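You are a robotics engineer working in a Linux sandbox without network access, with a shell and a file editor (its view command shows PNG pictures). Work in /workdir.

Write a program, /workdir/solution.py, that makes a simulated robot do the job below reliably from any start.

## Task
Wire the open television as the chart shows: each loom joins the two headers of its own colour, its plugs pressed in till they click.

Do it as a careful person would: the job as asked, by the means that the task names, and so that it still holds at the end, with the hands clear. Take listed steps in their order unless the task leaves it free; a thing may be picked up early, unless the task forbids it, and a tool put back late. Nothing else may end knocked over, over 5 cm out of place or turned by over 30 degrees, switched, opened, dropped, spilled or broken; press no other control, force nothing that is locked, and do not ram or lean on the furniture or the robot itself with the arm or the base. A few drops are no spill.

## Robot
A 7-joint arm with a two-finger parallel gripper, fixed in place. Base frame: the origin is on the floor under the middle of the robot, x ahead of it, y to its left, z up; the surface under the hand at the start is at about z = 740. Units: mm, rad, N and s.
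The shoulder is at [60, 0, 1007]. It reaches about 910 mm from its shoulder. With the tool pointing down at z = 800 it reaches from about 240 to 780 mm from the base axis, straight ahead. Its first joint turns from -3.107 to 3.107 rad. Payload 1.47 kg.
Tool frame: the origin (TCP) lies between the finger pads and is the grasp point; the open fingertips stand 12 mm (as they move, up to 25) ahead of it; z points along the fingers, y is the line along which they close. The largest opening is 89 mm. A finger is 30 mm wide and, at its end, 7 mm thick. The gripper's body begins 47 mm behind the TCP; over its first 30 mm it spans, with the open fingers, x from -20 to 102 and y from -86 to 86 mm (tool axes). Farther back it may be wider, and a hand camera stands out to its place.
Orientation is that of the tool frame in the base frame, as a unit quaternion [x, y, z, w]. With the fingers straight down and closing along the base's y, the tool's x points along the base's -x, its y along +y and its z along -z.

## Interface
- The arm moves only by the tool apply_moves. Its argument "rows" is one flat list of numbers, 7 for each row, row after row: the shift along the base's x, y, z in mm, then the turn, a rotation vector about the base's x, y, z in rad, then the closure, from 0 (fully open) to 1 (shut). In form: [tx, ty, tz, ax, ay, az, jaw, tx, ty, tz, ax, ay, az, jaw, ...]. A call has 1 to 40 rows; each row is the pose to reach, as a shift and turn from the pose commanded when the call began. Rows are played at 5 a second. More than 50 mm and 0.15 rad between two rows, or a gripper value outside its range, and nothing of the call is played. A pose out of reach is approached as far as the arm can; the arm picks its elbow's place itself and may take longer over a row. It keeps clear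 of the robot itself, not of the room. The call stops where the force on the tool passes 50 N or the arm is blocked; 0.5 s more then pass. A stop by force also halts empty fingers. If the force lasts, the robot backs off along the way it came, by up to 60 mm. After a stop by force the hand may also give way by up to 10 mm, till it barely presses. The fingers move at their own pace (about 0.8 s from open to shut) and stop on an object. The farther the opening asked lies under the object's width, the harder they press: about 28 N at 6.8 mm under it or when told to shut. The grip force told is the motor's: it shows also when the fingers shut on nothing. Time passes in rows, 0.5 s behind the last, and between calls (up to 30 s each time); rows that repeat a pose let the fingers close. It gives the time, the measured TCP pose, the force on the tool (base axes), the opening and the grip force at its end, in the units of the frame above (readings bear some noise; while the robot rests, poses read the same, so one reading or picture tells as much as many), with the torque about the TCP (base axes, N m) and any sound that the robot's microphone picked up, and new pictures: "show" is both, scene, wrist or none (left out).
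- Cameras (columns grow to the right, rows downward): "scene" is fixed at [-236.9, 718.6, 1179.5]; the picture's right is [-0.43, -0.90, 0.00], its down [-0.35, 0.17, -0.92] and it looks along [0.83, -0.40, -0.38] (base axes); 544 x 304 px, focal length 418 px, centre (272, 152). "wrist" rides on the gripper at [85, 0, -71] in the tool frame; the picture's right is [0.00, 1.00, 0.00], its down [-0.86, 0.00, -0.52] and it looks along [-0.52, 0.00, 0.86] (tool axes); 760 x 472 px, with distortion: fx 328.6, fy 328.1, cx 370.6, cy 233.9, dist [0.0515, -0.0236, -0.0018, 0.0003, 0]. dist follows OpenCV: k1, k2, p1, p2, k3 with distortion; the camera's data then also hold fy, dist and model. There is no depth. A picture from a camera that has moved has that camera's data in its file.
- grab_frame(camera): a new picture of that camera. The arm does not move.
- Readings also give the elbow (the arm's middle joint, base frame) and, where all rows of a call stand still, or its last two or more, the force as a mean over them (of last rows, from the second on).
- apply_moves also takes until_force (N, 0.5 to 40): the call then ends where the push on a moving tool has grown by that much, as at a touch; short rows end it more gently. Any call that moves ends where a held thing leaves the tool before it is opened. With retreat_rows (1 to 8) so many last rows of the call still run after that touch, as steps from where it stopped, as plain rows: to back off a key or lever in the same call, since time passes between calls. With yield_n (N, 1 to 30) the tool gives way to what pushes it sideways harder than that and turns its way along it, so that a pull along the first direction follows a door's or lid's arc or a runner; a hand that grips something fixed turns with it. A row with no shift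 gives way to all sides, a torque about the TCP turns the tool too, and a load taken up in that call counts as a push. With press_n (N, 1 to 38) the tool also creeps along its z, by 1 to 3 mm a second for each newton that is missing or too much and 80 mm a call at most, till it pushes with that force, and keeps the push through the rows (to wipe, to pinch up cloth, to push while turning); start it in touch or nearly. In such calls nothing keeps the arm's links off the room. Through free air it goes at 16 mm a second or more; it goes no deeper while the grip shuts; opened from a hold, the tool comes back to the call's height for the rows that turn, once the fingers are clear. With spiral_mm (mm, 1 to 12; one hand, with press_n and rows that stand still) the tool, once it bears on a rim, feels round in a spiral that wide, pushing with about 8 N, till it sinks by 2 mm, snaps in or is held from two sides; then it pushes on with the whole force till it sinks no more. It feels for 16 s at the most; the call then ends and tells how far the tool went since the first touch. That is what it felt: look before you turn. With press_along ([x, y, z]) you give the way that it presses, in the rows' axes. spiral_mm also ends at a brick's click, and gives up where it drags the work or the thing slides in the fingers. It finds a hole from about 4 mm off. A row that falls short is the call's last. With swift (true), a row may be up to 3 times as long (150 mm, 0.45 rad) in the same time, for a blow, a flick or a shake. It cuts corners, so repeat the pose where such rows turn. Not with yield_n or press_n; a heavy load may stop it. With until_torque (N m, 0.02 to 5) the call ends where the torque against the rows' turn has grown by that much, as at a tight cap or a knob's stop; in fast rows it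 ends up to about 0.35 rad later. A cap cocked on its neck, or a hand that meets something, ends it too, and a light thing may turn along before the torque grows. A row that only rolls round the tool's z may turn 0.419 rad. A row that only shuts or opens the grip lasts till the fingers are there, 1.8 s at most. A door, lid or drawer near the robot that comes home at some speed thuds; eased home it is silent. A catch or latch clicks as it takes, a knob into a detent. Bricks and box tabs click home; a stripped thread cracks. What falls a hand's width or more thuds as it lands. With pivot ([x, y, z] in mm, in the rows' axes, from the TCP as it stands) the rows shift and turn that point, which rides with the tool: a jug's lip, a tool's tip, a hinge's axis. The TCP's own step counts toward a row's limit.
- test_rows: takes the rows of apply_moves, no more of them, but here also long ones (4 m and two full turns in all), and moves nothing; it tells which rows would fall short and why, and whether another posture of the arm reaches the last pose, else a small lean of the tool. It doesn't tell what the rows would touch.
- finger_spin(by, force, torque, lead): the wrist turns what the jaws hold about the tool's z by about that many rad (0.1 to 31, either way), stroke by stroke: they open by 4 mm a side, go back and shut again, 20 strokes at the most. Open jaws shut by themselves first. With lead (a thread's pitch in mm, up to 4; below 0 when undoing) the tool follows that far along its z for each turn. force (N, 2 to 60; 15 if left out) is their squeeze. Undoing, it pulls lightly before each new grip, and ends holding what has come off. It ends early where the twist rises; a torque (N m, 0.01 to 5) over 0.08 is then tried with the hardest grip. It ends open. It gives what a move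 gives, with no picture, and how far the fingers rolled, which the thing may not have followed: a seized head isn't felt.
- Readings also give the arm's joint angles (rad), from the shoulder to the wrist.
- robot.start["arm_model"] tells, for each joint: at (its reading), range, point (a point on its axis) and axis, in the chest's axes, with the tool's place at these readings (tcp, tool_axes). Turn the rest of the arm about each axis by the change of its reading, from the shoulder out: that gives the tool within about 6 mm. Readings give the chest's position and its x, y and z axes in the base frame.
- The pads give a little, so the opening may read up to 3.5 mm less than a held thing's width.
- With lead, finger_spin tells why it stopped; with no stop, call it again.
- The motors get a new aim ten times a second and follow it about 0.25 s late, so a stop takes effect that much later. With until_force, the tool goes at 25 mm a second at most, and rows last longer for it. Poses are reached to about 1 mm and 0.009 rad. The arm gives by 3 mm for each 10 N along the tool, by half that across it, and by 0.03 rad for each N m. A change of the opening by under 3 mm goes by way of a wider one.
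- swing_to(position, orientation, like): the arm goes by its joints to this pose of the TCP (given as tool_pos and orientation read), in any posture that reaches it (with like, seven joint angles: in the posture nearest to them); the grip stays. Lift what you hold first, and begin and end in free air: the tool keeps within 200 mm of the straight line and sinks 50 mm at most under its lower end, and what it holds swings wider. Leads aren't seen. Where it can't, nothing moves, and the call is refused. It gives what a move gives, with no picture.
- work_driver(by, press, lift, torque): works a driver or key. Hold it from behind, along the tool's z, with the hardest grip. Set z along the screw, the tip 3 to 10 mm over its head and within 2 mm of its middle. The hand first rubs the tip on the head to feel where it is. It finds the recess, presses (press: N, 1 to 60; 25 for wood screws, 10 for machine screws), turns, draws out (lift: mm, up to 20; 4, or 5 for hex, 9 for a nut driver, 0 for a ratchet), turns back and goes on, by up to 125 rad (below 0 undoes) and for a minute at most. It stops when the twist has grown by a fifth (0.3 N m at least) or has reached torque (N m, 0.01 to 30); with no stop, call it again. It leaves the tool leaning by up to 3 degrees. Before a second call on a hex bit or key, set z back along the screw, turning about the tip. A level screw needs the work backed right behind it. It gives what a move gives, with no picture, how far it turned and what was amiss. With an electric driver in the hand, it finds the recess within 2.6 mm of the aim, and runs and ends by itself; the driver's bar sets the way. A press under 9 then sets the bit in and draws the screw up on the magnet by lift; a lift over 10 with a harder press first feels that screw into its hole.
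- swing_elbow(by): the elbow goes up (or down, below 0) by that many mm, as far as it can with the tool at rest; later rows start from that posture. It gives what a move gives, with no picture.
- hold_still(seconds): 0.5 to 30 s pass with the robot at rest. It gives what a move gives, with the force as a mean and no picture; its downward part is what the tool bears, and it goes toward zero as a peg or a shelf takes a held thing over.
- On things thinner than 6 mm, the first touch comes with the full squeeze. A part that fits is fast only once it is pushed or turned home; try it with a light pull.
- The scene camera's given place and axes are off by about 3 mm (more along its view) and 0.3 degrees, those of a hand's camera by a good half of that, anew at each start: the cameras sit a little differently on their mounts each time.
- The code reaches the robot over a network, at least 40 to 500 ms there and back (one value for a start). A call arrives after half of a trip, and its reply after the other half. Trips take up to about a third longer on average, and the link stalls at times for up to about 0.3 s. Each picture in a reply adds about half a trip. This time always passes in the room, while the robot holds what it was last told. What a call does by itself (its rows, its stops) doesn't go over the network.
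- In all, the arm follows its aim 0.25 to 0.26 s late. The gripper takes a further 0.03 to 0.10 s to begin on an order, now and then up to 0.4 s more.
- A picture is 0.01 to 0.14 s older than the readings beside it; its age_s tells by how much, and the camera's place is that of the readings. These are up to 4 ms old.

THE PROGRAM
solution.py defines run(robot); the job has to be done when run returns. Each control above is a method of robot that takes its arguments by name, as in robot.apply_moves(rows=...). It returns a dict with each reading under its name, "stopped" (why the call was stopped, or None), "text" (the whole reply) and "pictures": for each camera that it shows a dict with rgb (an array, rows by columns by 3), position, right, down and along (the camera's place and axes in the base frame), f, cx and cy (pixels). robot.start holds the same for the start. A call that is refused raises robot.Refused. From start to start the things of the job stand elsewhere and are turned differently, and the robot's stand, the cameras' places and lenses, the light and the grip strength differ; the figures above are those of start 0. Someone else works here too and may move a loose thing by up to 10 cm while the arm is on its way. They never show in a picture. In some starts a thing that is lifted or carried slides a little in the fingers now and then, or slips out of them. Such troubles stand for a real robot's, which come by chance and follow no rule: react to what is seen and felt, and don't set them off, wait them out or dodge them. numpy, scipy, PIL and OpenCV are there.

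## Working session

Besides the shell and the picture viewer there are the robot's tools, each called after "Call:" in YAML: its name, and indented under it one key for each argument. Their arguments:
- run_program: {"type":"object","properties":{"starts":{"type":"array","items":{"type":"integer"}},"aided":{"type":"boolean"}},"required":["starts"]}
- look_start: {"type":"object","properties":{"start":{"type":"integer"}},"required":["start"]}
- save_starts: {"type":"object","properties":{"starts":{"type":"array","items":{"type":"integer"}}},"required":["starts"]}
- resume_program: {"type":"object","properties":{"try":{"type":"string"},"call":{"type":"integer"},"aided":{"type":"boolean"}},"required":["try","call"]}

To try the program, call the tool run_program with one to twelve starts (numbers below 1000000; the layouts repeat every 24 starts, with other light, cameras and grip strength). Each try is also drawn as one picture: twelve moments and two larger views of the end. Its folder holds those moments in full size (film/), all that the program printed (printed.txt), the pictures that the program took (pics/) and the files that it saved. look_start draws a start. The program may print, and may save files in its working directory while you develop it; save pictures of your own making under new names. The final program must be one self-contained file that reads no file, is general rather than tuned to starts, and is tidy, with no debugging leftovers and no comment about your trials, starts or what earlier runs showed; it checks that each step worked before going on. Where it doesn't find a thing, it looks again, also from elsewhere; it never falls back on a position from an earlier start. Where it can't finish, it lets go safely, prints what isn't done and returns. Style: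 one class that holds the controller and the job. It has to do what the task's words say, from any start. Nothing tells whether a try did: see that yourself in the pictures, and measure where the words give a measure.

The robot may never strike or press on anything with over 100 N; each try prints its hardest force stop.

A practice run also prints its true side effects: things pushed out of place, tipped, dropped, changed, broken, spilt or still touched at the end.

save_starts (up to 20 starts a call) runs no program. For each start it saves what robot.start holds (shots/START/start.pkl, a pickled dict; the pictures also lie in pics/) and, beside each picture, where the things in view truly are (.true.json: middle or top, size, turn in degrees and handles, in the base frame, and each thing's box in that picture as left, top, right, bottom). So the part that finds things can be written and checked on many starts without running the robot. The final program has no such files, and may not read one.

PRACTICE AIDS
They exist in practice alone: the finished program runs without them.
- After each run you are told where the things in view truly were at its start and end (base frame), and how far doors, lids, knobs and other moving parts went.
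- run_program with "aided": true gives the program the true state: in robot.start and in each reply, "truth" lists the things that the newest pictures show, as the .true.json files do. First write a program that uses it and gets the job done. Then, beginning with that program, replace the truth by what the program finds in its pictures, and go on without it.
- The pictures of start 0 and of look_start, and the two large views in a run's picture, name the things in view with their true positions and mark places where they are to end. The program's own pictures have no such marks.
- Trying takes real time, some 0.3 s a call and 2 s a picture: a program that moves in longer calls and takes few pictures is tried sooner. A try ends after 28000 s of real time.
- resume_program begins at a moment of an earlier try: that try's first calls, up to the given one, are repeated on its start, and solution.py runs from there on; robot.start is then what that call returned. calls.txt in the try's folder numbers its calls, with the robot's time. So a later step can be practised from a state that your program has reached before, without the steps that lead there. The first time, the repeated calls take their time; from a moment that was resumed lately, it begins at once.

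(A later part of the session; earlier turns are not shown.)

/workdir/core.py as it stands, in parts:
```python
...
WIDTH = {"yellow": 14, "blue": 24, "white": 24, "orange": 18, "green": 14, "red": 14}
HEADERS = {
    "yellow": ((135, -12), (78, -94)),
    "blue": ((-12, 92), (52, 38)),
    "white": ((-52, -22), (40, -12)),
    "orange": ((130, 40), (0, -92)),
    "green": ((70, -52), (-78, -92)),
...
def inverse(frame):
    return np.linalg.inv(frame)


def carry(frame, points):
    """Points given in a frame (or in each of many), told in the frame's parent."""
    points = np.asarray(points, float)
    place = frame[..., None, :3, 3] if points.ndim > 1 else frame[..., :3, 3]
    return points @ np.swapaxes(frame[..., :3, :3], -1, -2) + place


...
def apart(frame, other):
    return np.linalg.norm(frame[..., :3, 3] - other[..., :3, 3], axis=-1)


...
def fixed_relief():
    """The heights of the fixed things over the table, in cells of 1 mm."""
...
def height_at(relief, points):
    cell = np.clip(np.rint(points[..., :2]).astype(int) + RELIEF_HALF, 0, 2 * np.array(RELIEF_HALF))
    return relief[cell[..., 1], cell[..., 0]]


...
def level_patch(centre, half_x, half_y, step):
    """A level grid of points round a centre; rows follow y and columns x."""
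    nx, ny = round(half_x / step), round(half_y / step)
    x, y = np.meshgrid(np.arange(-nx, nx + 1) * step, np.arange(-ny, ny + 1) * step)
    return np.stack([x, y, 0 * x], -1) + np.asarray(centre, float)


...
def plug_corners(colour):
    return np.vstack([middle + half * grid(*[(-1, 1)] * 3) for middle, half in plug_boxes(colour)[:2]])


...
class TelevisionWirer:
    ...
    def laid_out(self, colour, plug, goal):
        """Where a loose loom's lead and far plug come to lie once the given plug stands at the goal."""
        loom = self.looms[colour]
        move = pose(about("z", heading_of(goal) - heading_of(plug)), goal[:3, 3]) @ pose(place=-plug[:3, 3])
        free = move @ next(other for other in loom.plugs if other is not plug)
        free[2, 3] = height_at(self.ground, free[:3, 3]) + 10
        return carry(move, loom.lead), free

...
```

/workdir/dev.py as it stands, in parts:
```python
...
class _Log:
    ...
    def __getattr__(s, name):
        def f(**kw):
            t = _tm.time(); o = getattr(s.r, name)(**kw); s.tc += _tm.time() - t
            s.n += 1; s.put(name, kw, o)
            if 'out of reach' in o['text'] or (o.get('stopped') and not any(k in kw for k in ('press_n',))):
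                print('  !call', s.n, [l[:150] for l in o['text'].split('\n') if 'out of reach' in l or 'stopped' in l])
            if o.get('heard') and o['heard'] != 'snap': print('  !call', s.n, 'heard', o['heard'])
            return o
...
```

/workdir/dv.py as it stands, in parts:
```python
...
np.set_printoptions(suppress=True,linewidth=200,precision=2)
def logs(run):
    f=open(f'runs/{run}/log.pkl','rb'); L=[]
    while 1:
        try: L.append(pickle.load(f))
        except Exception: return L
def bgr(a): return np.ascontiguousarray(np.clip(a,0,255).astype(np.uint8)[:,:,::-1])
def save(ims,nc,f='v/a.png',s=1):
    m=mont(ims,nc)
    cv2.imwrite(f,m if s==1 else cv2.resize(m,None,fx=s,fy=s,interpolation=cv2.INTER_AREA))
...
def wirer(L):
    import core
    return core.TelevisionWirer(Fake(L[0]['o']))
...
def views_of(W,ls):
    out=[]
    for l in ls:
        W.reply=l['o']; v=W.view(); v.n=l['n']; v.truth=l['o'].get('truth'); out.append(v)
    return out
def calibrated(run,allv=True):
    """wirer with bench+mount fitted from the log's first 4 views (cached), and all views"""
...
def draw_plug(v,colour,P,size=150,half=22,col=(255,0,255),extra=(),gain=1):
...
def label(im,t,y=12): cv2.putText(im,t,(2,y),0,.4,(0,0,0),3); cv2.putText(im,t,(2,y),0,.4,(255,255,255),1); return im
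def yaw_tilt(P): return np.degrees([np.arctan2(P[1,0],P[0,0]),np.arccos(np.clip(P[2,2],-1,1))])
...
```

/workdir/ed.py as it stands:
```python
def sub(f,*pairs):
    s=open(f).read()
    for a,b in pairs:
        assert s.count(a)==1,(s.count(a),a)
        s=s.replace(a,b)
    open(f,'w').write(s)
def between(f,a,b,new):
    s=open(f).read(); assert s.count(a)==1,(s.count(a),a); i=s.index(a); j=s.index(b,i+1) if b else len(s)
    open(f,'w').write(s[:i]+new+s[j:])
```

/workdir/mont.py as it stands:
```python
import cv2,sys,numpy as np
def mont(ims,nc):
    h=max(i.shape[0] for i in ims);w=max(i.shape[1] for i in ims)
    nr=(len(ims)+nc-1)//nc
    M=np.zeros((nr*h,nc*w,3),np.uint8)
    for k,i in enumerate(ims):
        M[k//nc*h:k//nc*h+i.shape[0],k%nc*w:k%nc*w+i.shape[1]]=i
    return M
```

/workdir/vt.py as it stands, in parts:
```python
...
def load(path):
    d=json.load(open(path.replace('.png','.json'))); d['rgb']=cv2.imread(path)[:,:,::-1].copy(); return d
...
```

Call:
run_program:
  starts: [0,5,8,17]
  aided: true

```text
start 0: the program ran to its end; ended at 552 s after 247 calls; force stops 0; side effects: none; picture: runs/014_start0/film.png
truly, at the start (base frame, mm): white loom middle [447.0, 655.0, 753.0]; white loom plug middle [368.0, 650.0, 757.0], turned -44.0 degrees; white loom plug middle [482.0, 684.0, 750.0], turned -143.0 degrees; red loom middle [689.0, 68.0, 752.0]; red loom plug middle [727.0, 80.0, 759.0], turned -177.0 degrees; red loom plug middle [633.0, 35.0, 751.0], turned 44.0 degrees; blue loom middle [338.0, 536.0, 756.0]; blue loom plug middle [375.0, 476.0, 757.0], turned 101.0 degrees; blue loom plug middle [370.0, 584.0, 757.0], turned 51.0 degrees; green loom middle [606.0, 55.0, 752.0]; green loom plug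 middle [524.0, 99.0, 750.0], turned 152.0 degrees; green loom plug middle [681.0, 8.0, 757.0], turned -39.0 degrees; yellow loom middle [301.0, 514.0, 758.0]; yellow loom plug middle [317.0, 507.0, 757.0], turned 174.0 degrees; yellow loom plug middle [350.0, 577.0, 757.0], turned 142.0 degrees; orange loom middle [746.0, 27.0, 756.0]
truly, at the end (base frame, mm): white loom middle [591.0, 295.0, 782.0]; white loom plug middle [564.0, 314.0, 777.0], turned 137.0 degrees; white loom plug middle [636.0, 256.0, 778.0], turned -43.0 degrees; red loom middle [614.0, 403.0, 771.0]; red loom plug middle [582.0, 457.0, 777.0], turned 136.0 degrees; red loom plug middle [603.0, 353.0, 778.0], turned -43.0 degrees; blue loom middle [604.0, 301.0, 787.0]; blue loom plug middle [680.0, 283.0, 777.0], turned 135.0 degrees; blue loom plug middle [589.0, 351.0, 778.0], turned 89.0 degrees; green loom middle [552.0, 248.0, 778.0]; green loom plug middle [629.0, 206.0, 777.0], turned 132.0 degrees; green loom plug middle [496.0, 283.0, 777.0], turned -47.0 degrees; yellow loom middle [512.0, 415.0, 774.0]; yellow loom plug middle [457.0, 412.0, 758.0], turned 0.0 degrees; yellow loom plug middle [569.0, 343.0, 778.0], turned 44.0 degrees; orange loom middle [648.0, 202.0, 782.0]
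plan red (228 -73 19 y-131 t10) -> (-140 92 37 y180 t0) cost 0.9 pitch 7 shift -3 depth 3.0 open 7 lean 15 q7 -1.7>-0.1
 112  264s grip 0.83 x -2.0 z 0.5 pitch -4 op 0.2
 117  274s seated [ 0.3 -0.3 -0.8]
 122  284s study red sure 1.74 (-214 68 17 y69 t26)
 122  284s plan red (-214 68 17 y69 t26) -> (-52 34 37 y0 t0) cost 1.5 pitch 15 shift 0 depth 3.0 open 7 lean 17 q7 -1.0>-0.3
 133  304s grip 0.51 x 0.0 z 0.2 pitch -4 op 0.1
 138  314s seated [ 0.6 -0.3 -0.4]
 143  325s study orange sure 1.60 (208 2 17 y127 t29) (350 -170 12 y-132 t31)
 143  325s plan orange (208 2 17 y127 t29) -> (0 -92 37 y180 t0) cost 2.6 pitch -15 shift -9 depth 5.5 open 7 lean 15 q7 0.3>-0.3
 154  352s grip 0.94 x -1.8 z 3.8 pitch 7 op 0.7
 159  363s seated [-0.7 -2.7 -1.2]
 164  374s study orange sure 1.74 (206 -89 16 y-86 t52)
 164  374s plan orange (206 -89 16 y-86 t52) -> (130 40 37 y0 t0) cost 5.8 pitch 38 shift -0 depth 3.0 open 9 lean 13 q7 0.8>-1.1
 175  394s grip 0.19 x -0.2 z 0.0 pitch -6 op 0.1
 180  404s seated [ 0.5 -0.4  1.1]
 186  418s study blue sure 1.76 (-380 34 18 y96 t3) (-300 -40 17 y146 t3)
 186  418s plan blue (-300 -40 17 y146 t3) -> (52 38 37 y180 t0) cost 0.7 pitch -0 shift 0 depth 3.0 open 7 lean 3 q7 0.7>-0.4
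 197  443s grip 0.94 x -0.2 z 1.5 pitch 3 op -0.2
 202  452s seated [0.3 0.5 0.4]
 207  462s study blue sure 1.08 (-56 20 42 y135 t18)
 207  462s plan blue (-56 20 42 y135 t18) -> (-12 92 37 y180 t0) cost 1.9 pitch 7 shift -0 depth 3.0 open 10 lean 9 q7 0.5>-0.3
  !call 215 ['stopped in row 2: the held thing left the tool; the commanded pose is now the measured one']
 217  482s TAKE FAILED
 222  497s study blue sure 1.24 (-61 23 38 y138 t53)
 222  497s plan blue (-61 23 38 y138 t53) -> (-12 92 37 y180 t0) cost 9.7 pitch 7 shift -3 depth 0.5 open 12 lean 34 q7 0.6>-0.3
  !call 228 ["stopped in row 5: the force on the tool changed by as much as was asked; the commanded pose now lies on the row's line, as far along as the tool got"]
 230  512s TAKE FAILED
 233  518s study blue sure 1.25 (-60 22 38 y139 t54)
 233  518s plan blue (-60 22 38 y139 t54) -> (-12 92 37 y180 t0) cost 9.5 pitch 7 shift -3 depth 0.5 open 12 lean 34 q7 0.6>-0.3
  !call 239 ["stopped in row 5: the force on the tool changed by as much as was asked; the commanded pose now lies on the row's line, as far along as the tool got"]
 241  534s TAKE FAILED
 244  541s study yellow LOST
{'yellow': 0, 'blue': 1, 'white': 2, 'orange': 2, 'green': 2, 'red': 2}
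real 758 s, in calls 698 s, cpu 55

start 5: the program ran to its end; ended at 613 s after 289 calls; force stops 0; side effects: none; picture: runs/014_start5/film.png
truly, at the start (base frame, mm): white loom middle [428.0, 253.0, 760.0]; white loom plug middle [410.0, 304.0, 757.0], turned 131.0 degrees; white loom plug middle [459.0, 276.0, 757.0], turned -140.0 degrees; red loom middle [430.0, -224.0, 753.0]; red loom plug middle [351.0, -278.0, 757.0], turned -90.0 degrees; red loom plug middle [473.0, -170.0, 757.0], turned 34.0 degrees; blue loom middle [430.0, 372.0, 754.0]; blue loom plug middle [400.0, 321.0, 757.0], turned 55.0 degrees; blue loom plug middle [428.0, 427.0, 757.0], turned -113.0 degrees; green loom middle [289.0, -186.0, 755.0]; green loom plug middle [321.0, -238.0, 757.0], turned -7.0 degrees; yellow loom middle [556.0, 311.0, 756.0]; yellow loom plug middle [451.0, 318.0, 757.0], turned -91.0 degrees; yellow loom plug middle [636.0, 288.0, 750.0], turned -38.0 degrees; orange loom middle [561.0, -453.0, 752.0]; orange loom plug middle [533.0, -389.0, 758.0], turned 178.0 degrees
truly, at the end (base frame, mm): white loom middle [435.0, 65.0, 785.0]; white loom plug middle [390.0, 99.0, 779.0], turned -88.0 degrees; white loom plug middle [402.0, 8.0, 777.0], turned -87.0 degrees; red loom middle [443.0, 140.0, 780.0]; red loom plug middle [500.0, 192.0, 777.0], turned 87.0 degrees; red loom plug middle [445.0, 102.0, 777.0], turned -90.0 degrees; blue loom middle [469.0, 110.0, 780.0]; blue loom plug middle [469.0, 170.0, 776.0], turned -98.0 degrees; blue loom plug middle [504.0, 63.0, 777.0], turned 93.0 degrees; green loom middle [233.0, 115.0, 752.0]; green loom plug middle [318.0, 123.0, 777.0], turned 90.0 degrees; green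 loom plug middle [257.0, 69.0, 757.0], turned 90.0 degrees; yellow loom middle [396.0, -36.0, 778.0]; yellow loom plug middle [321.0, -33.0, 777.0], turned -86.0 degrees; yellow loom plug middle [405.0, -88.0, 777.0], turned -91.0 degrees; orange loom middle [430.0, -15.0, 793.0]
p -0.2
 175  386s PRESS FAILED [-1.1  0.1 40.3]
 181  397s study orange sure 1.48 (12 -44 29 y75 t90)
 181  397s plan orange (12 -44 29 y75 t90) -> (0 -92 37 y0 t0) cost inf pitch -53 shift -12 depth 3.0 open -18 lean 107 q7 -1.8>0.1
 184  407s study blue sure 1.79 (-377 27 17 y-24 t3) (-273 -3 17 y143 t1)
 184  407s plan blue (-377 27 17 y-24 t3) -> (-12 92 37 y180 t0) cost 2.2 pitch 7 shift -0 depth 3.0 open 7 lean 10 q7 -2.1>0.1
 195  431s grip 0.85 x -0.2 z 1.0 pitch -6 op 0.0
 200  439s seated [-0.2 -0.8  0.3]
 205  447s study blue sure 1.65 (-120 60 37 y-11 t25)
 205  447s plan blue (-120 60 37 y-11 t25) -> (52 38 37 y0 t0) cost 5.5 pitch 15 shift 0 depth 3.0 open 9 lean 8 q7 0.6>-0.1
  !call 210 ["stopped in row 4: the force on the tool changed by as much as was asked; the commanded pose now lies on the row's line, as far along as the tool got"]
 212  459s TAKE FAILED
 215  466s study blue sure 1.67 (-119 60 37 y-11 t24)
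 215  466s plan blue (-119 60 37 y-11 t24) -> (52 38 37 y0 t0) cost 5.5 pitch 15 shift 0 depth 3.0 open 9 lean 8 q7 0.7>-0.1
  !call 221 ["stopped in row 5: the force on the tool changed by as much as was asked; the commanded pose now lies on the row's line, as far along as the tool got"]
 223  479s TAKE FAILED
 226  485s study blue sure 1.59 (-119 60 37 y-12 t26)
 226  485s plan blue (-119 60 37 y-12 t26) -> (52 38 37 y0 t0) cost 6.3 pitch 15 shift 3 depth 3.0 open 10 lean 11 q7 0.9>-0.1
  !call 232 ["stopped in row 5: the force on the tool changed by as much as was asked; the commanded pose now lies on the row's line, as far along as the tool got"]
 234  498s TAKE FAILED
 237  503s study white sure 1.56 (-226 54 18 y-52 t2) (-255 6 18 y-141 t1)
 237  503s plan white (-255 6 18 y-141 t1) -> (-52 -22 37 y0 t0) cost 2.7 pitch -7 shift 0 depth 3.0 open 7 lean 6 q7 0.0>-2.8
 248  526s grip 0.50 x 1.5 z 3.8 pitch -24 op 0.3
 252  540s seated [-0.6  0.4 -1.8]
 257  548s study white sure 1.69 (-119 -20 34 y75 t14)
 257  548s plan white (-119 -20 34 y75 t14) -> (40 -12 37 y0 t0) cost 13.2 pitch -15 shift -12 depth 3.0 open 12 lean 20 q7 -0.4>-0.0
 266  564s TAKE FAILED
 269  571s study white sure 1.53 (-119 -21 36 y76 t12)
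 269  571s plan white (-119 -21 36 y76 t12) -> (40 -12 37 y0 t0) cost 7.3 pitch -7 shift -9 depth 0.5 open 9 lean 11 q7 -0.7>-0.0
 280  591s grip -0.03 x -4.2 z -1.2 pitch -54 op 0.5
 284  602s seated [0.7 1.  0.4]
{'yellow': 2, 'blue': 1, 'white': 2, 'orange': 1, 'green': 1, 'red': 2}
real 954 s, in calls 885 s, cpu 64

start 8: the program ran to its end; ended at 807 s after 324 calls; force stops 0; side effects: none; picture: runs/014_start8/film.png
truly, at the start (base frame, mm): white loom middle [388.0, 446.0, 754.0]; white loom plug middle [358.0, 435.0, 757.0], turned 145.0 degrees; white loom plug middle [382.0, 494.0, 757.0], turned -65.0 degrees; red loom middle [711.0, 37.0, 754.0]; red loom plug middle [770.0, 99.0, 757.0], turned 95.0 degrees; blue loom middle [305.0, 466.0, 755.0]; blue loom plug middle [339.0, 440.0, 757.0], turned 113.0 degrees; blue loom plug middle [363.0, 499.0, 757.0], turned 94.0 degrees; green loom middle [817.0, 16.0, 753.0]; green loom plug middle [807.0, 112.0, 757.0], turned -130.0 degrees; yellow loom middle [331.0, 643.0, 755.0]; yellow loom plug middle [350.0, 704.0, 750.0], turned 140.0 degrees; yellow loom plug middle [393.0, 643.0, 757.0], turned 114.0 degrees; orange loom middle [838.0, -29.0, 753.0]; orange loom plug middle [782.0, -46.0, 757.0], turned -159.0 degrees; orange loom plug middle [863.0, 69.0, 757.0], turned -159.0 degrees
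truly, at the end (base frame, mm): white loom middle [606.0, 190.0, 773.0]; white loom plug middle [591.0, 177.0, 774.0], turned 135.0 degrees; white loom plug middle [582.0, 228.0, 777.0], turned -44.0 degrees; red loom middle [536.0, 354.0, 783.0]; red loom plug middle [549.0, 327.0, 778.0], turned -46.0 degrees; red loom plug middle [529.0, 429.0, 777.0], turned 139.0 degrees; blue loom middle [660.0, 321.0, 775.0]; blue loom plug middle [619.0, 339.0, 778.0], turned -46.0 degrees; blue loom plug middle [626.0, 255.0, 778.0], turned -46.0 degrees; green loom middle [545.0, 300.0, 773.0]; green loom plug middle [442.0, 255.0, 777.0], turned -45.0 degrees; green loom plug middle [583.0, 377.0, 770.0], turned -153.0 degrees; yellow loom middle [629.0, 168.0, 784.0]; yellow loom plug middle [551.0, 144.0, 777.0], turned -49.0 degrees; yellow loom plug middle [649.0, 162.0, 778.0], turned -40.0 degrees; orange loom middle [554.0, 183.0, 775.0]
s TAKE FAILED
 167  373s study white sure 1.57 (139 -48 37 y-9 t82)
 167  373s plan white (139 -48 37 y-9 t82) -> (-52 -22 37 y0 t0) cost 12.9 pitch 53 shift 0 depth 0.5 open 10 lean 31 q7 -0.6>-2.4
 169  378s TAKE FAILED
 172  384s study white sure 1.67 (139 -48 34 y-7 t73)
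 172  384s plan white (139 -48 34 y-7 t73) -> (-52 -22 37 y0 t0) cost 11.8 pitch 53 shift 0 depth 0.5 open 7 lean 21 q7 -0.3>-2.4
 181  401s TAKE FAILED
 184  407s study green sure 1.64 (281 64 18 y-85 t4) (388 -110 17 y30 t3)
 184  407s plan green (281 64 18 y-85 t4) -> (70 -52 37 y180 t0) cost 1.8 pitch 7 shift -0 depth 3.0 open 9 lean 13 q7 0.8>2.7
 195  434s grip 0.07 x 0.8 z 2.8 pitch -33 op 0.3
 202  459s grip 0.04 x 1.2 z 2.2 pitch -33 op 0.3
 209  484s grip 0.11 x -2.2 z -2.2 pitch -39 op 0.3
  !call 211 ["stopped in row 3: the force on the tool changed by as much as was asked; the commanded pose now lies on the row's line, as far along as the tool got"]
 215  508s PRESS FAILED [-3.7 -1.4 33.5]
 220  519s study green sure 1.36 (-96 -194 10 y-44 t3) (65 -54 43 y-176 t14)
 220  519s plan green (-96 -194 10 y-44 t3) -> (-78 -92 37 y0 t0) cost 4.7 pitch 0 shift 0 depth 3.0 open 7 lean 3 q7 0.5>-0.2
 231  547s grip 0.16 x -3.5 z -1.8 pitch -45 op -0.2
 236  557s seated [-0.1 -0.7 -0.9]
 241  568s study green sure 1.55 (-64 95 30 y-107 t11)
 241  568s plan green (-64 95 30 y-107 t11) -> (70 -52 37 y0 t0) cost inf pitch -53 shift -12 depth 3.0 open -14 lean 55 q7 1.3>-0.5
 244  578s study orange sure 1.83 (375 -64 17 y-114 t4) (351 74 18 y-114 t3)
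 244  578s plan orange (375 -64 17 y-114 t4) -> (130 40 37 y0 t0) cost 1.7 pitch 0 shift 0 depth 3.0 open 9 lean 9 q7 1.1>-0.5
 255  605s grip 0.78 x -1.8 z 2.8 pitch -2 op 0.5
 262  630s grip 0.81 x -0.2 z 1.2 pitch 9 op 0.5
 269  657s grip 0.66 x -1.5 z -0.2 pitch -27 op -0.1
 275  679s PRESS FAILED [-0.1 -0.7 39.6]
 280  689s study orange sure 1.14 (138 73 31 y0 t16) (142 23 34 y85 t6)
 280  689s plan orange (138 73 31 y0 t16) -> (0 -92 37 y180 t0) cost 1.3 pitch -0 shift 3 depth 3.0 open 7 lean 16 q7 2.5>-0.4
 291  719s grip 0.83 x -1.8 z 3.8 pitch -3 op -0.1
 296  730s seated [-0.7 -2.6 -3.1]
 303  747s study orange sure 1.15 (130 22 35 y148 t56)
 303  747s plan orange (130 22 35 y148 t56) -> (130 40 37 y180 t0) cost 15.4 pitch 30 shift -6 depth 0.5 open 12 lean 30 q7 -0.2>-0.9
 312  766s TAKE FAILED
 321  794s study orange LOST
{'yellow': 2, 'blue': 2, 'white': 1, 'orange': 1, 'green': 1, 'red': 2}
real 1374 s, in calls 1287 s, cpu 82

start 17: the program ran to its end; ended at 721 s after 321 calls; force stops 0; side effects: none; picture: runs/014_start17/film.png
truly, at the start (base frame, mm): white loom middle [523.0, 217.0, 755.0]; white loom plug middle [461.0, 204.0, 757.0], turned -126.0 degrees; white loom plug middle [520.0, 229.0, 757.0], turned -9.0 degrees; red loom middle [376.0, -443.0, 758.0]; red loom plug middle [461.0, -506.0, 757.0], turned 33.0 degrees; red loom plug middle [292.0, -381.0, 750.0], turned -150.0 degrees; blue loom middle [480.0, 271.0, 755.0]; blue loom plug middle [450.0, 221.0, 757.0], turned 37.0 degrees; blue loom plug middle [509.0, 247.0, 757.0], turned -50.0 degrees; green loom middle [496.0, -258.0, 762.0]; green loom plug middle [467.0, -335.0, 757.0], turned -21.0 degrees; green loom plug middle [501.0, -289.0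, 757.0], turned -57.0 degrees; yellow loom middle [682.0, 232.0, 746.0]; yellow loom plug middle [692.0, 199.0, 751.0], turned 149.0 degrees; yellow loom plug middle [692.0, 255.0, 751.0], turned -96.0 degrees; orange loom middle [483.0, -431.0, 765.0]
truly, at the end (base frame, mm): white loom middle [465.0, -27.0, 792.0]; white loom plug middle [464.0, -8.0, 777.0], turned -91.0 degrees; white loom plug middle [464.0, -68.0, 772.0], turned 81.0 degrees; red loom middle [570.0, 74.0, 775.0]; red loom plug middle [559.0, 29.0, 766.0], turned 125.0 degrees; red loom plug middle [578.0, 79.0, 777.0], turned 89.0 degrees; blue loom middle [507.0, -78.0, 779.0]; blue loom plug middle [524.0, -113.0, 777.0], turned 92.0 degrees; blue loom plug middle [577.0, -48.0, 777.0], turned 90.0 degrees; green loom middle [428.0, -15.0, 792.0]; green loom plug middle [434.0, -106.0, 773.0], turned -37.0 degrees; green loom plug middle [394.0, 17.0, 777.0], turned -91.0 degrees; yellow loom middle [431.0, -182.0, 775.0]; yellow loom plug middle [474.0, -196.0, 777.0], turned -91.0 degrees; yellow loom plug middle [392.0, -139.0, 777.0], turned 93.0 degrees; orange loom middle [470.0, -115.0, 775.0]
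["stopped in row 3: the force on the tool changed by as much as was asked; the commanded pose now lies on the row's line, as far along as the tool got"]
 152  358s PRESS FAILED [ 0.6 -2.1 38.4]
 157  367s study green sure 1.25 (49 -45 31 y82 t91)
 157  367s plan green (49 -45 31 y82 t91) -> (70 -52 37 y0 t0) cost inf pitch -53 shift -12 depth 3.0 open -14 lean 99 q7 -2.0>-0.2
 161  379s study orange sure 1.95 (352 74 17 y-146 t10) (374 -64 16 y66 t12)
 161  379s plan orange (374 -64 16 y66 t12) -> (130 40 37 y180 t0) cost 2.9 pitch -7 shift 0 depth 3.0 open 7 lean 4 q7 1.2>-0.3
 172  403s grip 0.73 x 0.0 z 0.5 pitch -9 op -0.2
 177  411s seated [ 0.2 -0.1  0.5]
 182  420s study orange sure 1.61 (49 -31 35 y-8 t4)
 182  420s plan orange (49 -31 35 y-8 t4) -> (0 -92 37 y0 t0) cost 1.0 pitch -7 shift 6 depth 3.0 open 7 lean 12 q7 -0.1>-0.1
 193  438s grip 0.76 x -3.2 z 3.8 pitch 0 op -0.1
 197  448s seated [ 0.2 -2.5 -3.2]
 202  458s study blue sure 1.96 (-281 -35 17 y127 t1) (-307 23 17 y40 t3)
 202  458s plan blue (-281 -35 17 y127 t1) -> (52 38 37 y180 t0) cost 0.7 pitch -0 shift 0 depth 3.0 open 7 lean 1 q7 1.5>-0.2
 213  482s grip 1.00 x -1.8 z 0.8 pitch -2 op 0.1
 218  490s seated [-0.2 -0.7 -1.3]
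 223  500s study blue sure 1.74 (-23 30 30 y106 t4)
 223  500s plan blue (-23 30 30 y106 t4) -> (-12 92 37 y180 t0) cost 1.0 pitch 7 shift -3 depth 3.0 open 7 lean 9 q7 1.4>-0.1
 234  521s grip 0.94 x 0.2 z 1.0 pitch -4 op -0.2
 239  530s seated [-0.1 -0.1  0.1]
 244  539s study white sure 1.96 (-289 35 17 y80 t2) (-264 -25 18 y-36 t2)
 244  539s plan white (-264 -25 18 y-36 t2) -> (-52 -22 37 y0 t0) cost 3.8 pitch 0 shift 0 depth 3.0 open 7 lean 2 q7 1.1>-0.0
 255  560s grip 0.10 x 2.8 z 2.5 pitch -28 op -0.1
 260  568s seated [-0.2  1.4  0.6]
 265  578s study white sure 1.70 (-103 40 35 y76 t23)
 265  578s plan white (-103 40 35 y76 t23) -> (40 -12 37 y0 t0) cost 6.6 pitch -22 shift 0 depth 0.5 open 11 lean 13 q7 -1.4>-0.2
 273  592s TRANSFER FAILED 0.0 None
 278  601s study white sure 1.83 (-98 31 35 y113 t25)
 278  601s plan white (-98 31 35 y113 t25) -> (40 -12 37 y180 t0) cost 5.1 pitch 22 shift -9 depth 0.5 open 9 lean 1 q7 1.2>-0.4
 289  618s grip 0.51 x -0.2 z 0.8 pitch 2 op 0.9
 295  636s grip 0.50 x 1.0 z -1.0 pitch 0 op 0.0
 302  660s grip 0.54 x 0.5 z -0.8 pitch -2 op 0.0
 307  683s PRESS FAILED [-1.  -0.1 39.5]
 318  709s study white LOST
{'yellow': 2, 'blue': 2, 'white': 1, 'orange': 2, 'green': 1, 'red': 2}
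real 1229 s, in calls 1155 s, cpu 71
```

```bash
cd /workdir
cat >> dv.py <<'E'
def states(run):
    f=open(f'runs/{run}/state.pkl','rb'); L=[]
    while 1:
        try: L.append(pickle.load(f))
        except Exception: return L
E
python - <<'E'
from ed import *
sub('dev.py',("[l[:150] for l in o['text']","[l[:60] for l in o['text']"))
E
for s in 0 5 8 17; do echo == $s; grep -v "study\|survey" runs/014_start$s/printed.txt | cut -c1-150 | sed 's/the force on the tool.*//' | head -$((s==0?14:36)); done
cat > gr.py <<'E'
from dv import *
from core import *
ims=[]
for run in sys.argv[1:]:
    W,L,_=calibrated(run,False)
    for st in states(run):
        if st['tag']=='grip':
            v=views_of(W,[L[st['n']]])[0] if 'orientation' in L[st['n']]['o'] else None
            p=st['plan']; P=st['tool']@inverse(p.grip)
            ims.append(label(label(draw_plug(v,p.colour,P,165,26,gain=1.3),'%s %d'%(run[9:],st['n'])),'%.2f p%.0f'%(p.support,np.degrees(p.slip[2])),160))
save(ims,9)
E
python gr.py 014_start{0,5,8,17}
```

```text
== 0
  15   56s plan white (-428 79 17 y1 t4) -> (-52 -22 37 y180 t0) cost 2.8 pitch -15 shift 0 depth 3.0 open 7 lean 15 q7 -2.8>-0.2
  27   86s grip 0.05 x -2.0 z 1.0 pitch 34 op 0.2
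  32   94s seated [0.5 0.1 0.3]
  37  104s plan white (-112 -130 21 y73 t30) -> (40 -12 37 y0 t0) cost 2.2 pitch 0 shift 3 depth 3.0 open 9 lean 21 q7 -1.8>-0.4
  48  124s grip -0.12 x 2.8 z 3.8 pitch -27 op 1.3
  53  136s seated [-0.8 -1.2  2. ]
  58  146s plan green (246 -156 16 y6 t3) -> (-78 -92 37 y0 t0) cost 0.9 pitch 0 shift 0 depth 3.0 open 7 lean 3 q7 -0.9>-0.2
  70  175s grip 0.23 x -4.8 z -0.5 pitch -45 op 0.1
  75  186s seated [-0.3  0.5 -0.1]
  80  195s plan green (-200 -89 18 y133 t31) -> (70 -52 37 y180 t0) cost 3.0 pitch -7 shift -6 depth 3.0 open 7 lean 25 q7 1.3>-0.4
  90  213s grip 0.64 x 0.2 z 0.2 pitch 0 op -0.1
  95  224s seated [ 0.2 -0.3 -0.2]
 101  238s plan red (228 -73 19 y-131 t10) -> (-140 92 37 y180 t0) cost 0.9 pitch 7 shift -3 depth 3.0 open 7 lean 15 q7 -1.7>-0.1
 112  264s grip 0.83 x -2.0 z 0.5 pitch -4 op 0.2
== 5
  17   56s plan yellow (-268 47 17 y-4 t6) -> (78 -94 37 y0 t0) cost 1.1 pitch -7 shift -3 depth 3.0 open 7 lean 13 q7 0.6>-0.1
  27   82s grip 0.42 x -1.2 z 0.5 pitch 0 op -0.3
  32   90s seated [ 0.3 -0.4 -0.2]
  37   99s plan yellow (96 91 29 y51 t6) -> (135 -12 37 y0 t0) cost 1.5 pitch 7 shift 6 depth 3.0 open 7 lean 2 q7 -1.0>-0.4
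  48  117s grip 0.62 x -1.0 z -0.2 pitch -9 op 0.1
  52  125s seated [ 0.5 -0.6 -0.2]
  57  134s plan red (325 -71 18 y-3 t4) -> (-140 92 37 y180 t0) cost 1.2 pitch 0 shift 0 depth 3.0 open 7 lean 4 q7 -0.7>-2.8
  68  160s grip 0.51 x 0.5 z 0.5 pitch -10 op 0.0
  73  170s seated [-0.1  1.2  0.6]
  78  179s plan red (-41 -38 36 y-61 t42) -> (-52 34 37 y0 t0) cost 3.9 pitch 7 shift 6 depth 3.0 open 9 lean 36 q7 0.2>0.3
  89  196s grip 0.61 x -0.2 z 0.2 pitch -9 op 0.0
  94  209s seated [ 0.1 -1.6 -1.4]
  99  219s plan green (283 -100 18 y81 t1) -> (-78 -92 37 y180 t0) cost 1.3 pitch 7 shift -0 depth 3.0 open 7 lean 8 q7 -2.4>-2.8
 110  242s grip -0.05 x -1.8 z -2.2 pitch -36 op 0.0
 114  250s seated [ 0.2 -0.1  0.4]
 119  261s plan green (-27 -155 17 y169 t46) -> (70 -52 37 y0 t0) cost inf pitch -53 shift -12 depth 3.0 open -14 lean 81 q7 1.1>-0.0
 123  271s plan orange (441 108 18 y-95 t14) -> (130 40 37 y0 t0) cost 1.0 pitch 7 shift -0 depth 3.0 open 7 lean 7 q7 0.9>-0.3
 134  293s grip 0.75 x -0.8 z 0.5 pitch -6 op -0.2
 139  304s seated [ 0.4 -1.3 -0.7]
 144  313s plan orange (138 114 28 y102 t31) -> (0 -92 37 y180 t0) cost 4.6 pitch -15 shift -6 depth 3.0 open 11 lean 9 q7 1.0>0.1
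 155  332s grip 0.65 x -0.5 z 5.2 pitch -32 op 1.1
 162  343s grip 0.97 x -6.8 z 3.5 pitch 42 op -0.2
 169  364s grip 1.06 x 0.0 z 0.0 pitch 0 op -0.2
 175  386s PRESS FAILED [-1.1  0.1 40.3]
 181  397s plan orange (12 -44 29 y75 t90) -> (0 -92 37 y0 t0) cost inf pitch -53 shift -12 depth 3.0 open -18 lean 107 q7 -1.8>0.1
 184  407s plan blue (-377 27 17 y-24 t3) -> (-12 92 37 y180 t0) cost 2.2 pitch 7 shift -0 depth 3.0 open 7 lean 10 q7 -2.1>0.1
 195  431s grip 0.85 x -0.2 z 1.0 pitch -6 op 0.0
 200  439s seated [-0.2 -0.8  0.3]
 205  447s plan blue (-120 60 37 y-11 t25) -> (52 38 37 y0 t0) cost 5.5 pitch 15 shift 0 depth 3.0 open 9 lean 8 q7 0.6>-0.1
  !call 210 ["stopped in row 4: 
 212  459s TAKE FAILED
 215  466s plan blue (-119 60 37 y-11 t24) -> (52 38 37 y0 t0) cost 5.5 pitch 15 shift 0 depth 3.0 open 9 lean 8 q7 0.7>-0.1
  !call 221 ["stopped in row 5: 
 223  479s TAKE FAILED
 226  485s plan blue (-119 60 37 y-12 t26) -> (52 38 37 y0 t0) cost 6.3 pitch 15 shift 3 depth 3.0 open 10 lean 11 q7 0.9>-0.1
  !call 232 ["stopped in row 5: 
== 8
  14   55s plan yellow (-386 149 17 y160 t1) -> (135 -12 37 y0 t0) cost 1.1 pitch -7 shift 0 depth 3.0 open 7 lean 6 q7 -2.5>-0.5
  25   81s grip 0.47 x 0.0 z 0.0 pitch -7 op -0.2
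  30   92s seated [-0.3 -1.9  0.1]
  35  101s plan yellow (203 54 17 y54 t21) -> (78 -94 37 y0 t0) cost 3.4 pitch -22 shift 9 depth 5.5 open 9 lean 2 q7 -1.7>-0.4
  46  119s grip 0.83 x -1.0 z 1.5 pitch 6 op 0.2
  51  128s seated [ 0.3 -0.2 -0. ]
  57  139s plan red (319 -85 17 y166 t1) -> (-52 34 37 y0 t0) cost 0.4 pitch 0 shift 0 depth 3.0 open 7 lean 1 q7 2.6>-0.2
  67  168s grip 0.38 x -0.5 z 1.0 pitch -10 op -0.2
  72  180s seated [-0.4 -1.9 -0.7]
  77  190s plan red (42 1 35 y-38 t4) -> (-140 92 37 y180 t0) cost 3.1 pitch 7 shift -0 depth 3.0 open 9 lean 11 q7 -2.7>-0.1
  88  213s grip 0.80 x -0.2 z 1.2 pitch -4 op 0.4
  93  221s seated [-0.2  0.3  0.3]
  98  231s plan blue (-306 26 17 y139 t2) -> (52 38 37 y0 t0) cost 2.9 pitch 0 shift -3 depth 3.0 open 7 lean 2 q7 -2.2>-0.4
 109  256s grip 0.72 x -0.2 z -1.0 pitch -7 op 0.2
 114  266s seated [-0.1 -0.6  1.4]
 119  276s plan blue (-8 115 28 y-22 t18) -> (-12 92 37 y0 t0) cost 5.7 pitch 38 shift -9 depth 3.0 open 9 lean 28 q7 0.4>-0.6
 130  294s grip 0.39 x 0.0 z 0.5 pitch -4 op 0.6
 135  305s seated [ 0.2 -1.6  0.9]
 141  316s plan white (-289 35 17 y-21 t1) -> (40 -12 37 y0 t0) cost 1.4 pitch 0 shift 0 depth 3.0 open 7 lean 1 q7 0.6>-0.4
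 152  341s grip -0.06 x -2.2 z -2.2 pitch -45 op 0.2
 157  351s seated [ 0.2 -0.1 -0.2]
 162  360s plan white (139 -48 35 y166 t80) -> (-52 -22 37 y180 t0) cost 13.9 pitch 53 shift 0 depth 0.5 open 10 lean 29 q7 -0.5>-2.4
 164  366s TAKE FAILED
 167  373s plan white (139 -48 37 y-9 t82) -> (-52 -22 37 y0 t0) cost 12.9 pitch 53 shift 0 depth 0.5 open 10 lean 31 q7 -0.6>-2.4
 169  378s TAKE FAILED
 172  384s plan white (139 -48 34 y-7 t73) -> (-52 -22 37 y0 t0) cost 11.8 pitch 53 shift 0 depth 0.5 open 7 lean 21 q7 -0.3>-2.4
 181  401s TAKE FAILED
 184  407s plan green (281 64 18 y-85 t4) -> (70 -52 37 y180 t0) cost 1.8 pitch 7 shift -0 depth 3.0 open 9 lean 13 q7 0.8>2.7
 195  434s grip 0.07 x 0.8 z 2.8 pitch -33 op 0.3
 202  459s grip 0.04 x 1.2 z 2.2 pitch -33 op 0.3
 209  484s grip 0.11 x -2.2 z -2.2 pitch -39 op 0.3
  !call 211 ["stopped in row 3: 
 215  508s PRESS FAILED [-3.7 -1.4 33.5]
 220  519s plan green (-96 -194 10 y-44 t3) -> (-78 -92 37 y0 t0) cost 4.7 pitch 0 shift 0 depth 3.0 open 7 lean 3 q7 0.5>-0.2
 231  547s grip 0.16 x -3.5 z -1.8 pitch -45 op -0.2
 236  557s seated [-0.1 -0.7 -0.9]
== 17
  13   49s plan yellow (-316 207 10 y-2 t31) -> (78 -94 37 y180 t0) cost 4.8 pitch -22 shift 0 depth 3.0 open 11 lean 3 q7 -2.8>-0.3
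  24   76s grip 0.93 x -2.0 z 3.8 pitch 0 op -0.1
  29   86s seated [ 0.2 -3.  -1.2]
  34   95s plan yellow (40 -102 30 y85 t12) -> (135 -12 37 y0 t0) cost 1.5 pitch 0 shift 0 depth 3.0 open 9 lean 4 q7 -1.9>-0.4
  45  112s grip 0.64 x -1.8 z 3.8 pitch 6 op 0.0
  50  122s seated [ 0.5 -2.8 -2.8]
  55  134s plan red (446 -24 17 y124 t5) -> (-52 34 37 y180 t0) cost 1.1 pitch -0 shift 0 depth 3.0 open 7 lean 5 q7 0.1>-0.0
  66  160s grip 0.64 x -0.2 z 0.2 pitch -14 op 0.1
  71  171s seated [-0.5 -1.6  0.4]
  76  180s plan red (9 -156 18 y-30 t30) -> (-140 92 37 y180 t0) cost 7.5 pitch 7 shift -3 depth 3.0 open 10 lean 22 q7 2.7>0.2
  !call 86 heard pop
  88  205s grip 0.65 x -0.2 z 0.2 pitch -4 op -0.1
  93  215s seated [-0.1 -1.1 -0.4]
  98  224s plan green (229 16 17 y32 t2) -> (-78 -92 37 y0 t0) cost 0.4 pitch 0 shift 0 depth 3.0 open 7 lean 2 q7 -1.2>0.1
 109  248s grip 0.20 x -2.5 z -1.5 pitch -45 op -0.2
 114  257s seated [ 0.6  0.  -0.3]
 120  268s plan green (-133 -139 17 y3 t27) -> (70 -52 37 y0 t0) cost 1.6 pitch -30 shift 0 depth 3.0 open 7 lean 3 q7 0.2>-0.2
 132  287s grip 0.36 x -0.5 z 0.8 pitch 25 op 0.1
  !call 134 ["stopped in row 3: 
 139  311s grip 0.26 x 0.8 z -0.8 pitch 0 op 0.1
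  !call 141 ["stopped in row 3: 
 146  334s grip 0.25 x 0.5 z -0.5 pitch 0 op 0.1
  !call 148 ["stopped in row 3: 
 152  358s PRESS FAILED [ 0.6 -2.1 38.4]
 157  367s plan green (49 -45 31 y82 t91) -> (70 -52 37 y0 t0) cost inf pitch -53 shift -12 depth 3.0 open -14 lean 99 q7 -2.0>-0.2
 161  379s plan orange (374 -64 16 y66 t12) -> (130 40 37 y180 t0) cost 2.9 pitch -7 shift 0 depth 3.0 open 7 lean 4 q7 1.2>-0.3
 172  403s grip 0.73 x 0.0 z 0.5 pitch -9 op -0.2
 177  411s seated [ 0.2 -0.1  0.5]
 182  420s plan orange (49 -31 35 y-8 t4) -> (0 -92 37 y0 t0) cost 1.0 pitch -7 shift 6 depth 3.0 open 7 lean 12 q7 -0.1>-0.1
 193  438s grip 0.76 x -3.2 z 3.8 pitch 0 op -0.1
 197  448s seated [ 0.2 -2.5 -3.2]
 202  458s plan blue (-281 -35 17 y127 t1) -> (52 38 37 y180 t0) cost 0.7 pitch -0 shift 0 depth 3.0 open 7 lean 1 q7 1.5>-0.2
 213  482s grip 1.00 x -1.8 z 0.8 pitch -2 op 0.1
 218  490s seated [-0.2 -0.7 -1.3]
 223  500s plan blue (-23 30 30 y106 t4) -> (-12 92 37 y180 t0) cost 1.0 pitch 7 shift -3 depth 3.0 open 7 lean 9 q7 1.4>-0.1
 234  521s grip 0.94 x 0.2 z 1.0 pitch -4 op -0.2Traceback (most recent call last):
  File "/workdir/gr.py", line 10, in <module>
    ims.append(label(label(draw_plug(v,p.colour,P,165,26,gain=1.3),'%s %d'%(run[9:],st['n'])),'%.2f p%.0f'%(p.support,np.degrees(p.slip[2])),160))
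                           ~~~~~~~~~^^^^^^^^^^^^^^^^^^^^^^^^^^^^^^
  File "/workdir/dv.py", line 64, in draw_plug
    c=core.project(v,P[:3,3]); d=core.dot(P[:3,3]-v.camera[:3,3],v.camera[:3,2]); s=size/(2*half*v.lens[0,0]/max(d,30))
  File "/workdir/core.py", line 221, in project
    local = (points - view.camera[:3, 3]) @ (view.camera[:3, :3] @ view.lens.T)
                      ^^^^^^^^^^^
AttributeError: 'NoneType' object has no attribute 'camera'
```

View /workdir/v/a.png

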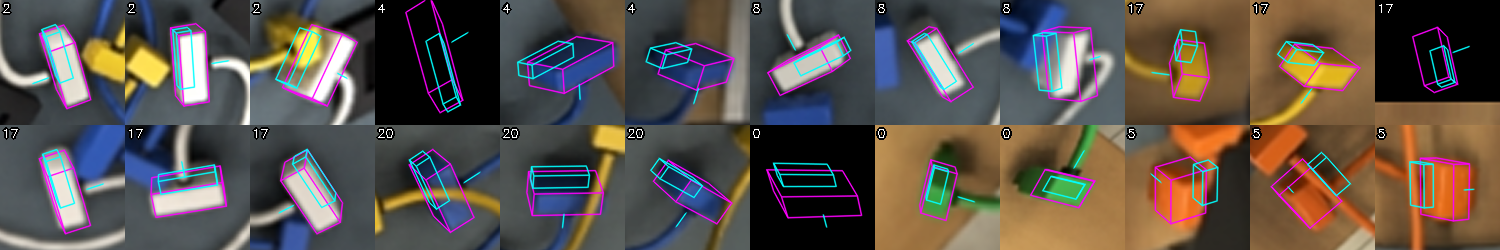

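```bash
cd /workdir && python - <<'E'
from ed import *
sub('dv.py',("""    f=open(f'runs/{run}/log.pkl','rb'); L=[]
    while 1:
        try: L.append(pickle.load(f))
        except Exception: return L
""","""    f=open(f'runs/{run}/log.pkl','rb'); L=[]
    while 1:
        try: L.append(pickle.load(f))
        except Exception: return L
        if 'orientation' not in L[-1]['o']: L[-1]['o']={**L[-2]['o'],**L[-1]['o']}
"""),("def logs(run):","if os.path.exists('v/a.png'): os.remove('v/a.png')\ndef logs(run):"))
E
python gr.py 014_start{0,5,8,17}
```

```text
(no output)
```

View /workdir/v/a.png

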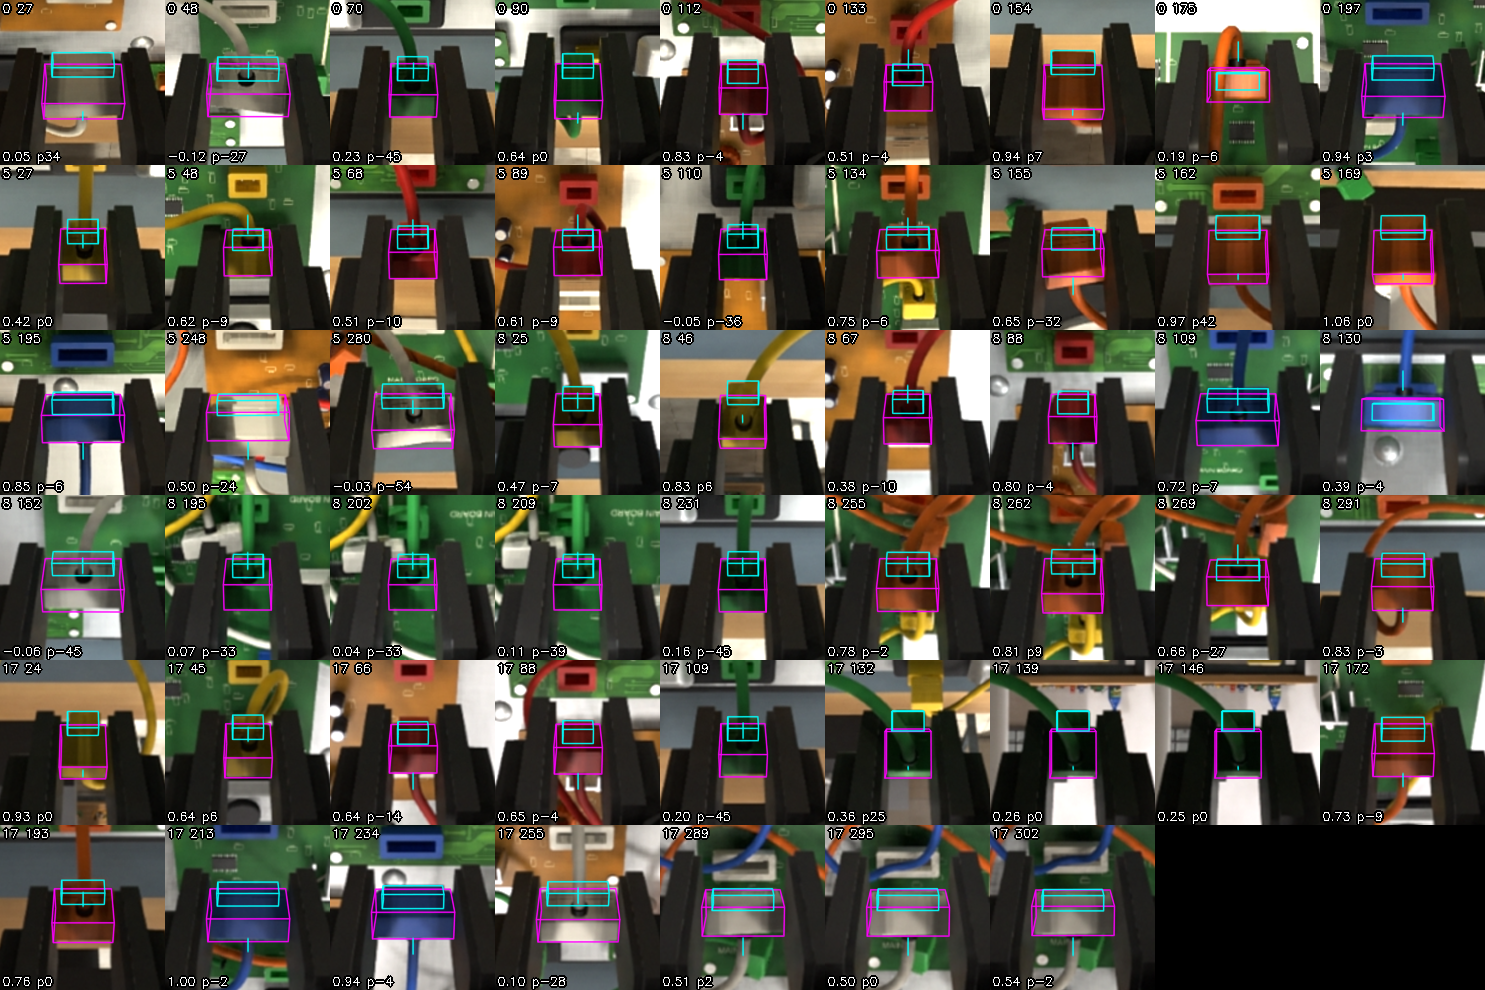

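```bash
cd /workdir && cat >> dv.py <<'E'
CB=dict(yellow=(0,220,220),blue=(255,90,0),white=(255,255,255),orange=(0,130,255),green=(0,230,0),red=(0,0,255))
class Map:
    def __init__(s,box=(-260,260,-210,160),k=.72):
        import core
        s.b=box;s.k=k; g=core.level_patch((np.mean(box[:2]),np.mean(box[2:]),0),np.ptp(box[:2])/2,np.ptp(box[2:])/2,1/k)
        if not hasattr(Map,'R'): Map.R=core.fixed_relief()
        h=core.height_at(Map.R,g)[::-1]; s.im=cv2.cvtColor(np.clip(h*2.6+15,0,140).astype(np.uint8),cv2.COLOR_GRAY2BGR)
        for c in core.HEADERS:
            for x,y in core.HEADERS[c]: cv2.rectangle(s.im,s.p((x-core.WIDTH[c]/2,y-5)),s.p((x+core.WIDTH[c]/2,y+5)),tuple(.6*v for v in CB[c]),1)
    def p(s,q): return int((q[0]-s.b[0])*s.k),int((s.b[3]-q[1])*s.k)
    def line(s,P,c,t=1): cv2.polylines(s.im,[np.array([s.p(q) for q in P])],False,CB.get(c,c),t,cv2.LINE_AA)
    def plug(s,P,c,col=None,fill=True):
        import core
        q=cv2.convexHull(np.array([s.p(q) for q in core.carry(P,core.plug_corners(c))]))
        cv2.fillConvexPoly(s.im,q,col or CB[c]) if fill else cv2.polylines(s.im,[q],True,col or CB[c])
    def state(s,st):
        for c,l in st['looms'].items():
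            s.line(l.lead,c,2)
            for P in l.plugs+list(st['seated'][c].values()): s.plug(P,c)
E
cat > land.py <<'E'
from dv import *
from core import *
ims=[];E=[]
for run in sys.argv[1:]:
    S=states(run); W=wirer([pickle.load(open(f'runs/{run}/log.pkl','rb'))])
    for i,st in enumerate(S):
        if st['tag']=='plan' and len(st['looms'][st['plan'].colour].plugs)==2:
            p=st['plan']; c=p.colour; W.looms=st['looms']
            nx=[s for s in S[i+1:] if s['tag']=='study' and s['colour']==c][:1]
            if not nx or len(nx[0]['seated'][c])!=1 or c not in nx[0]['looms']: continue
            lead,free=W.laid_out(c,p.plug,p.goal)
            m=Map(); m.state(nx[0]); m.line(lead,(255,0,255)); m.plug(free,c,(255,0,255),False)
            B=nx[0]['looms'][c].plugs[0]
            ims.append(label(m.im,'%s %d tiltA %.0f err %.0f tiltB %.0f'%(run[9:],st['n'],yaw_tilt(p.plug)[1],apart(B,free),yaw_tilt(B)[1])))
            E.append((apart(B,free),yaw_tilt(B)[1]))
print(np.percentile(E,[25,50,75,90],axis=0).T)
save(ims[:24],4)
E
python land.py 014_start{0,5,8,17}
```

```text
[[20.12 31.92 55.17 74.01]
 [13.27 25.31 30.83 50.74]]
```

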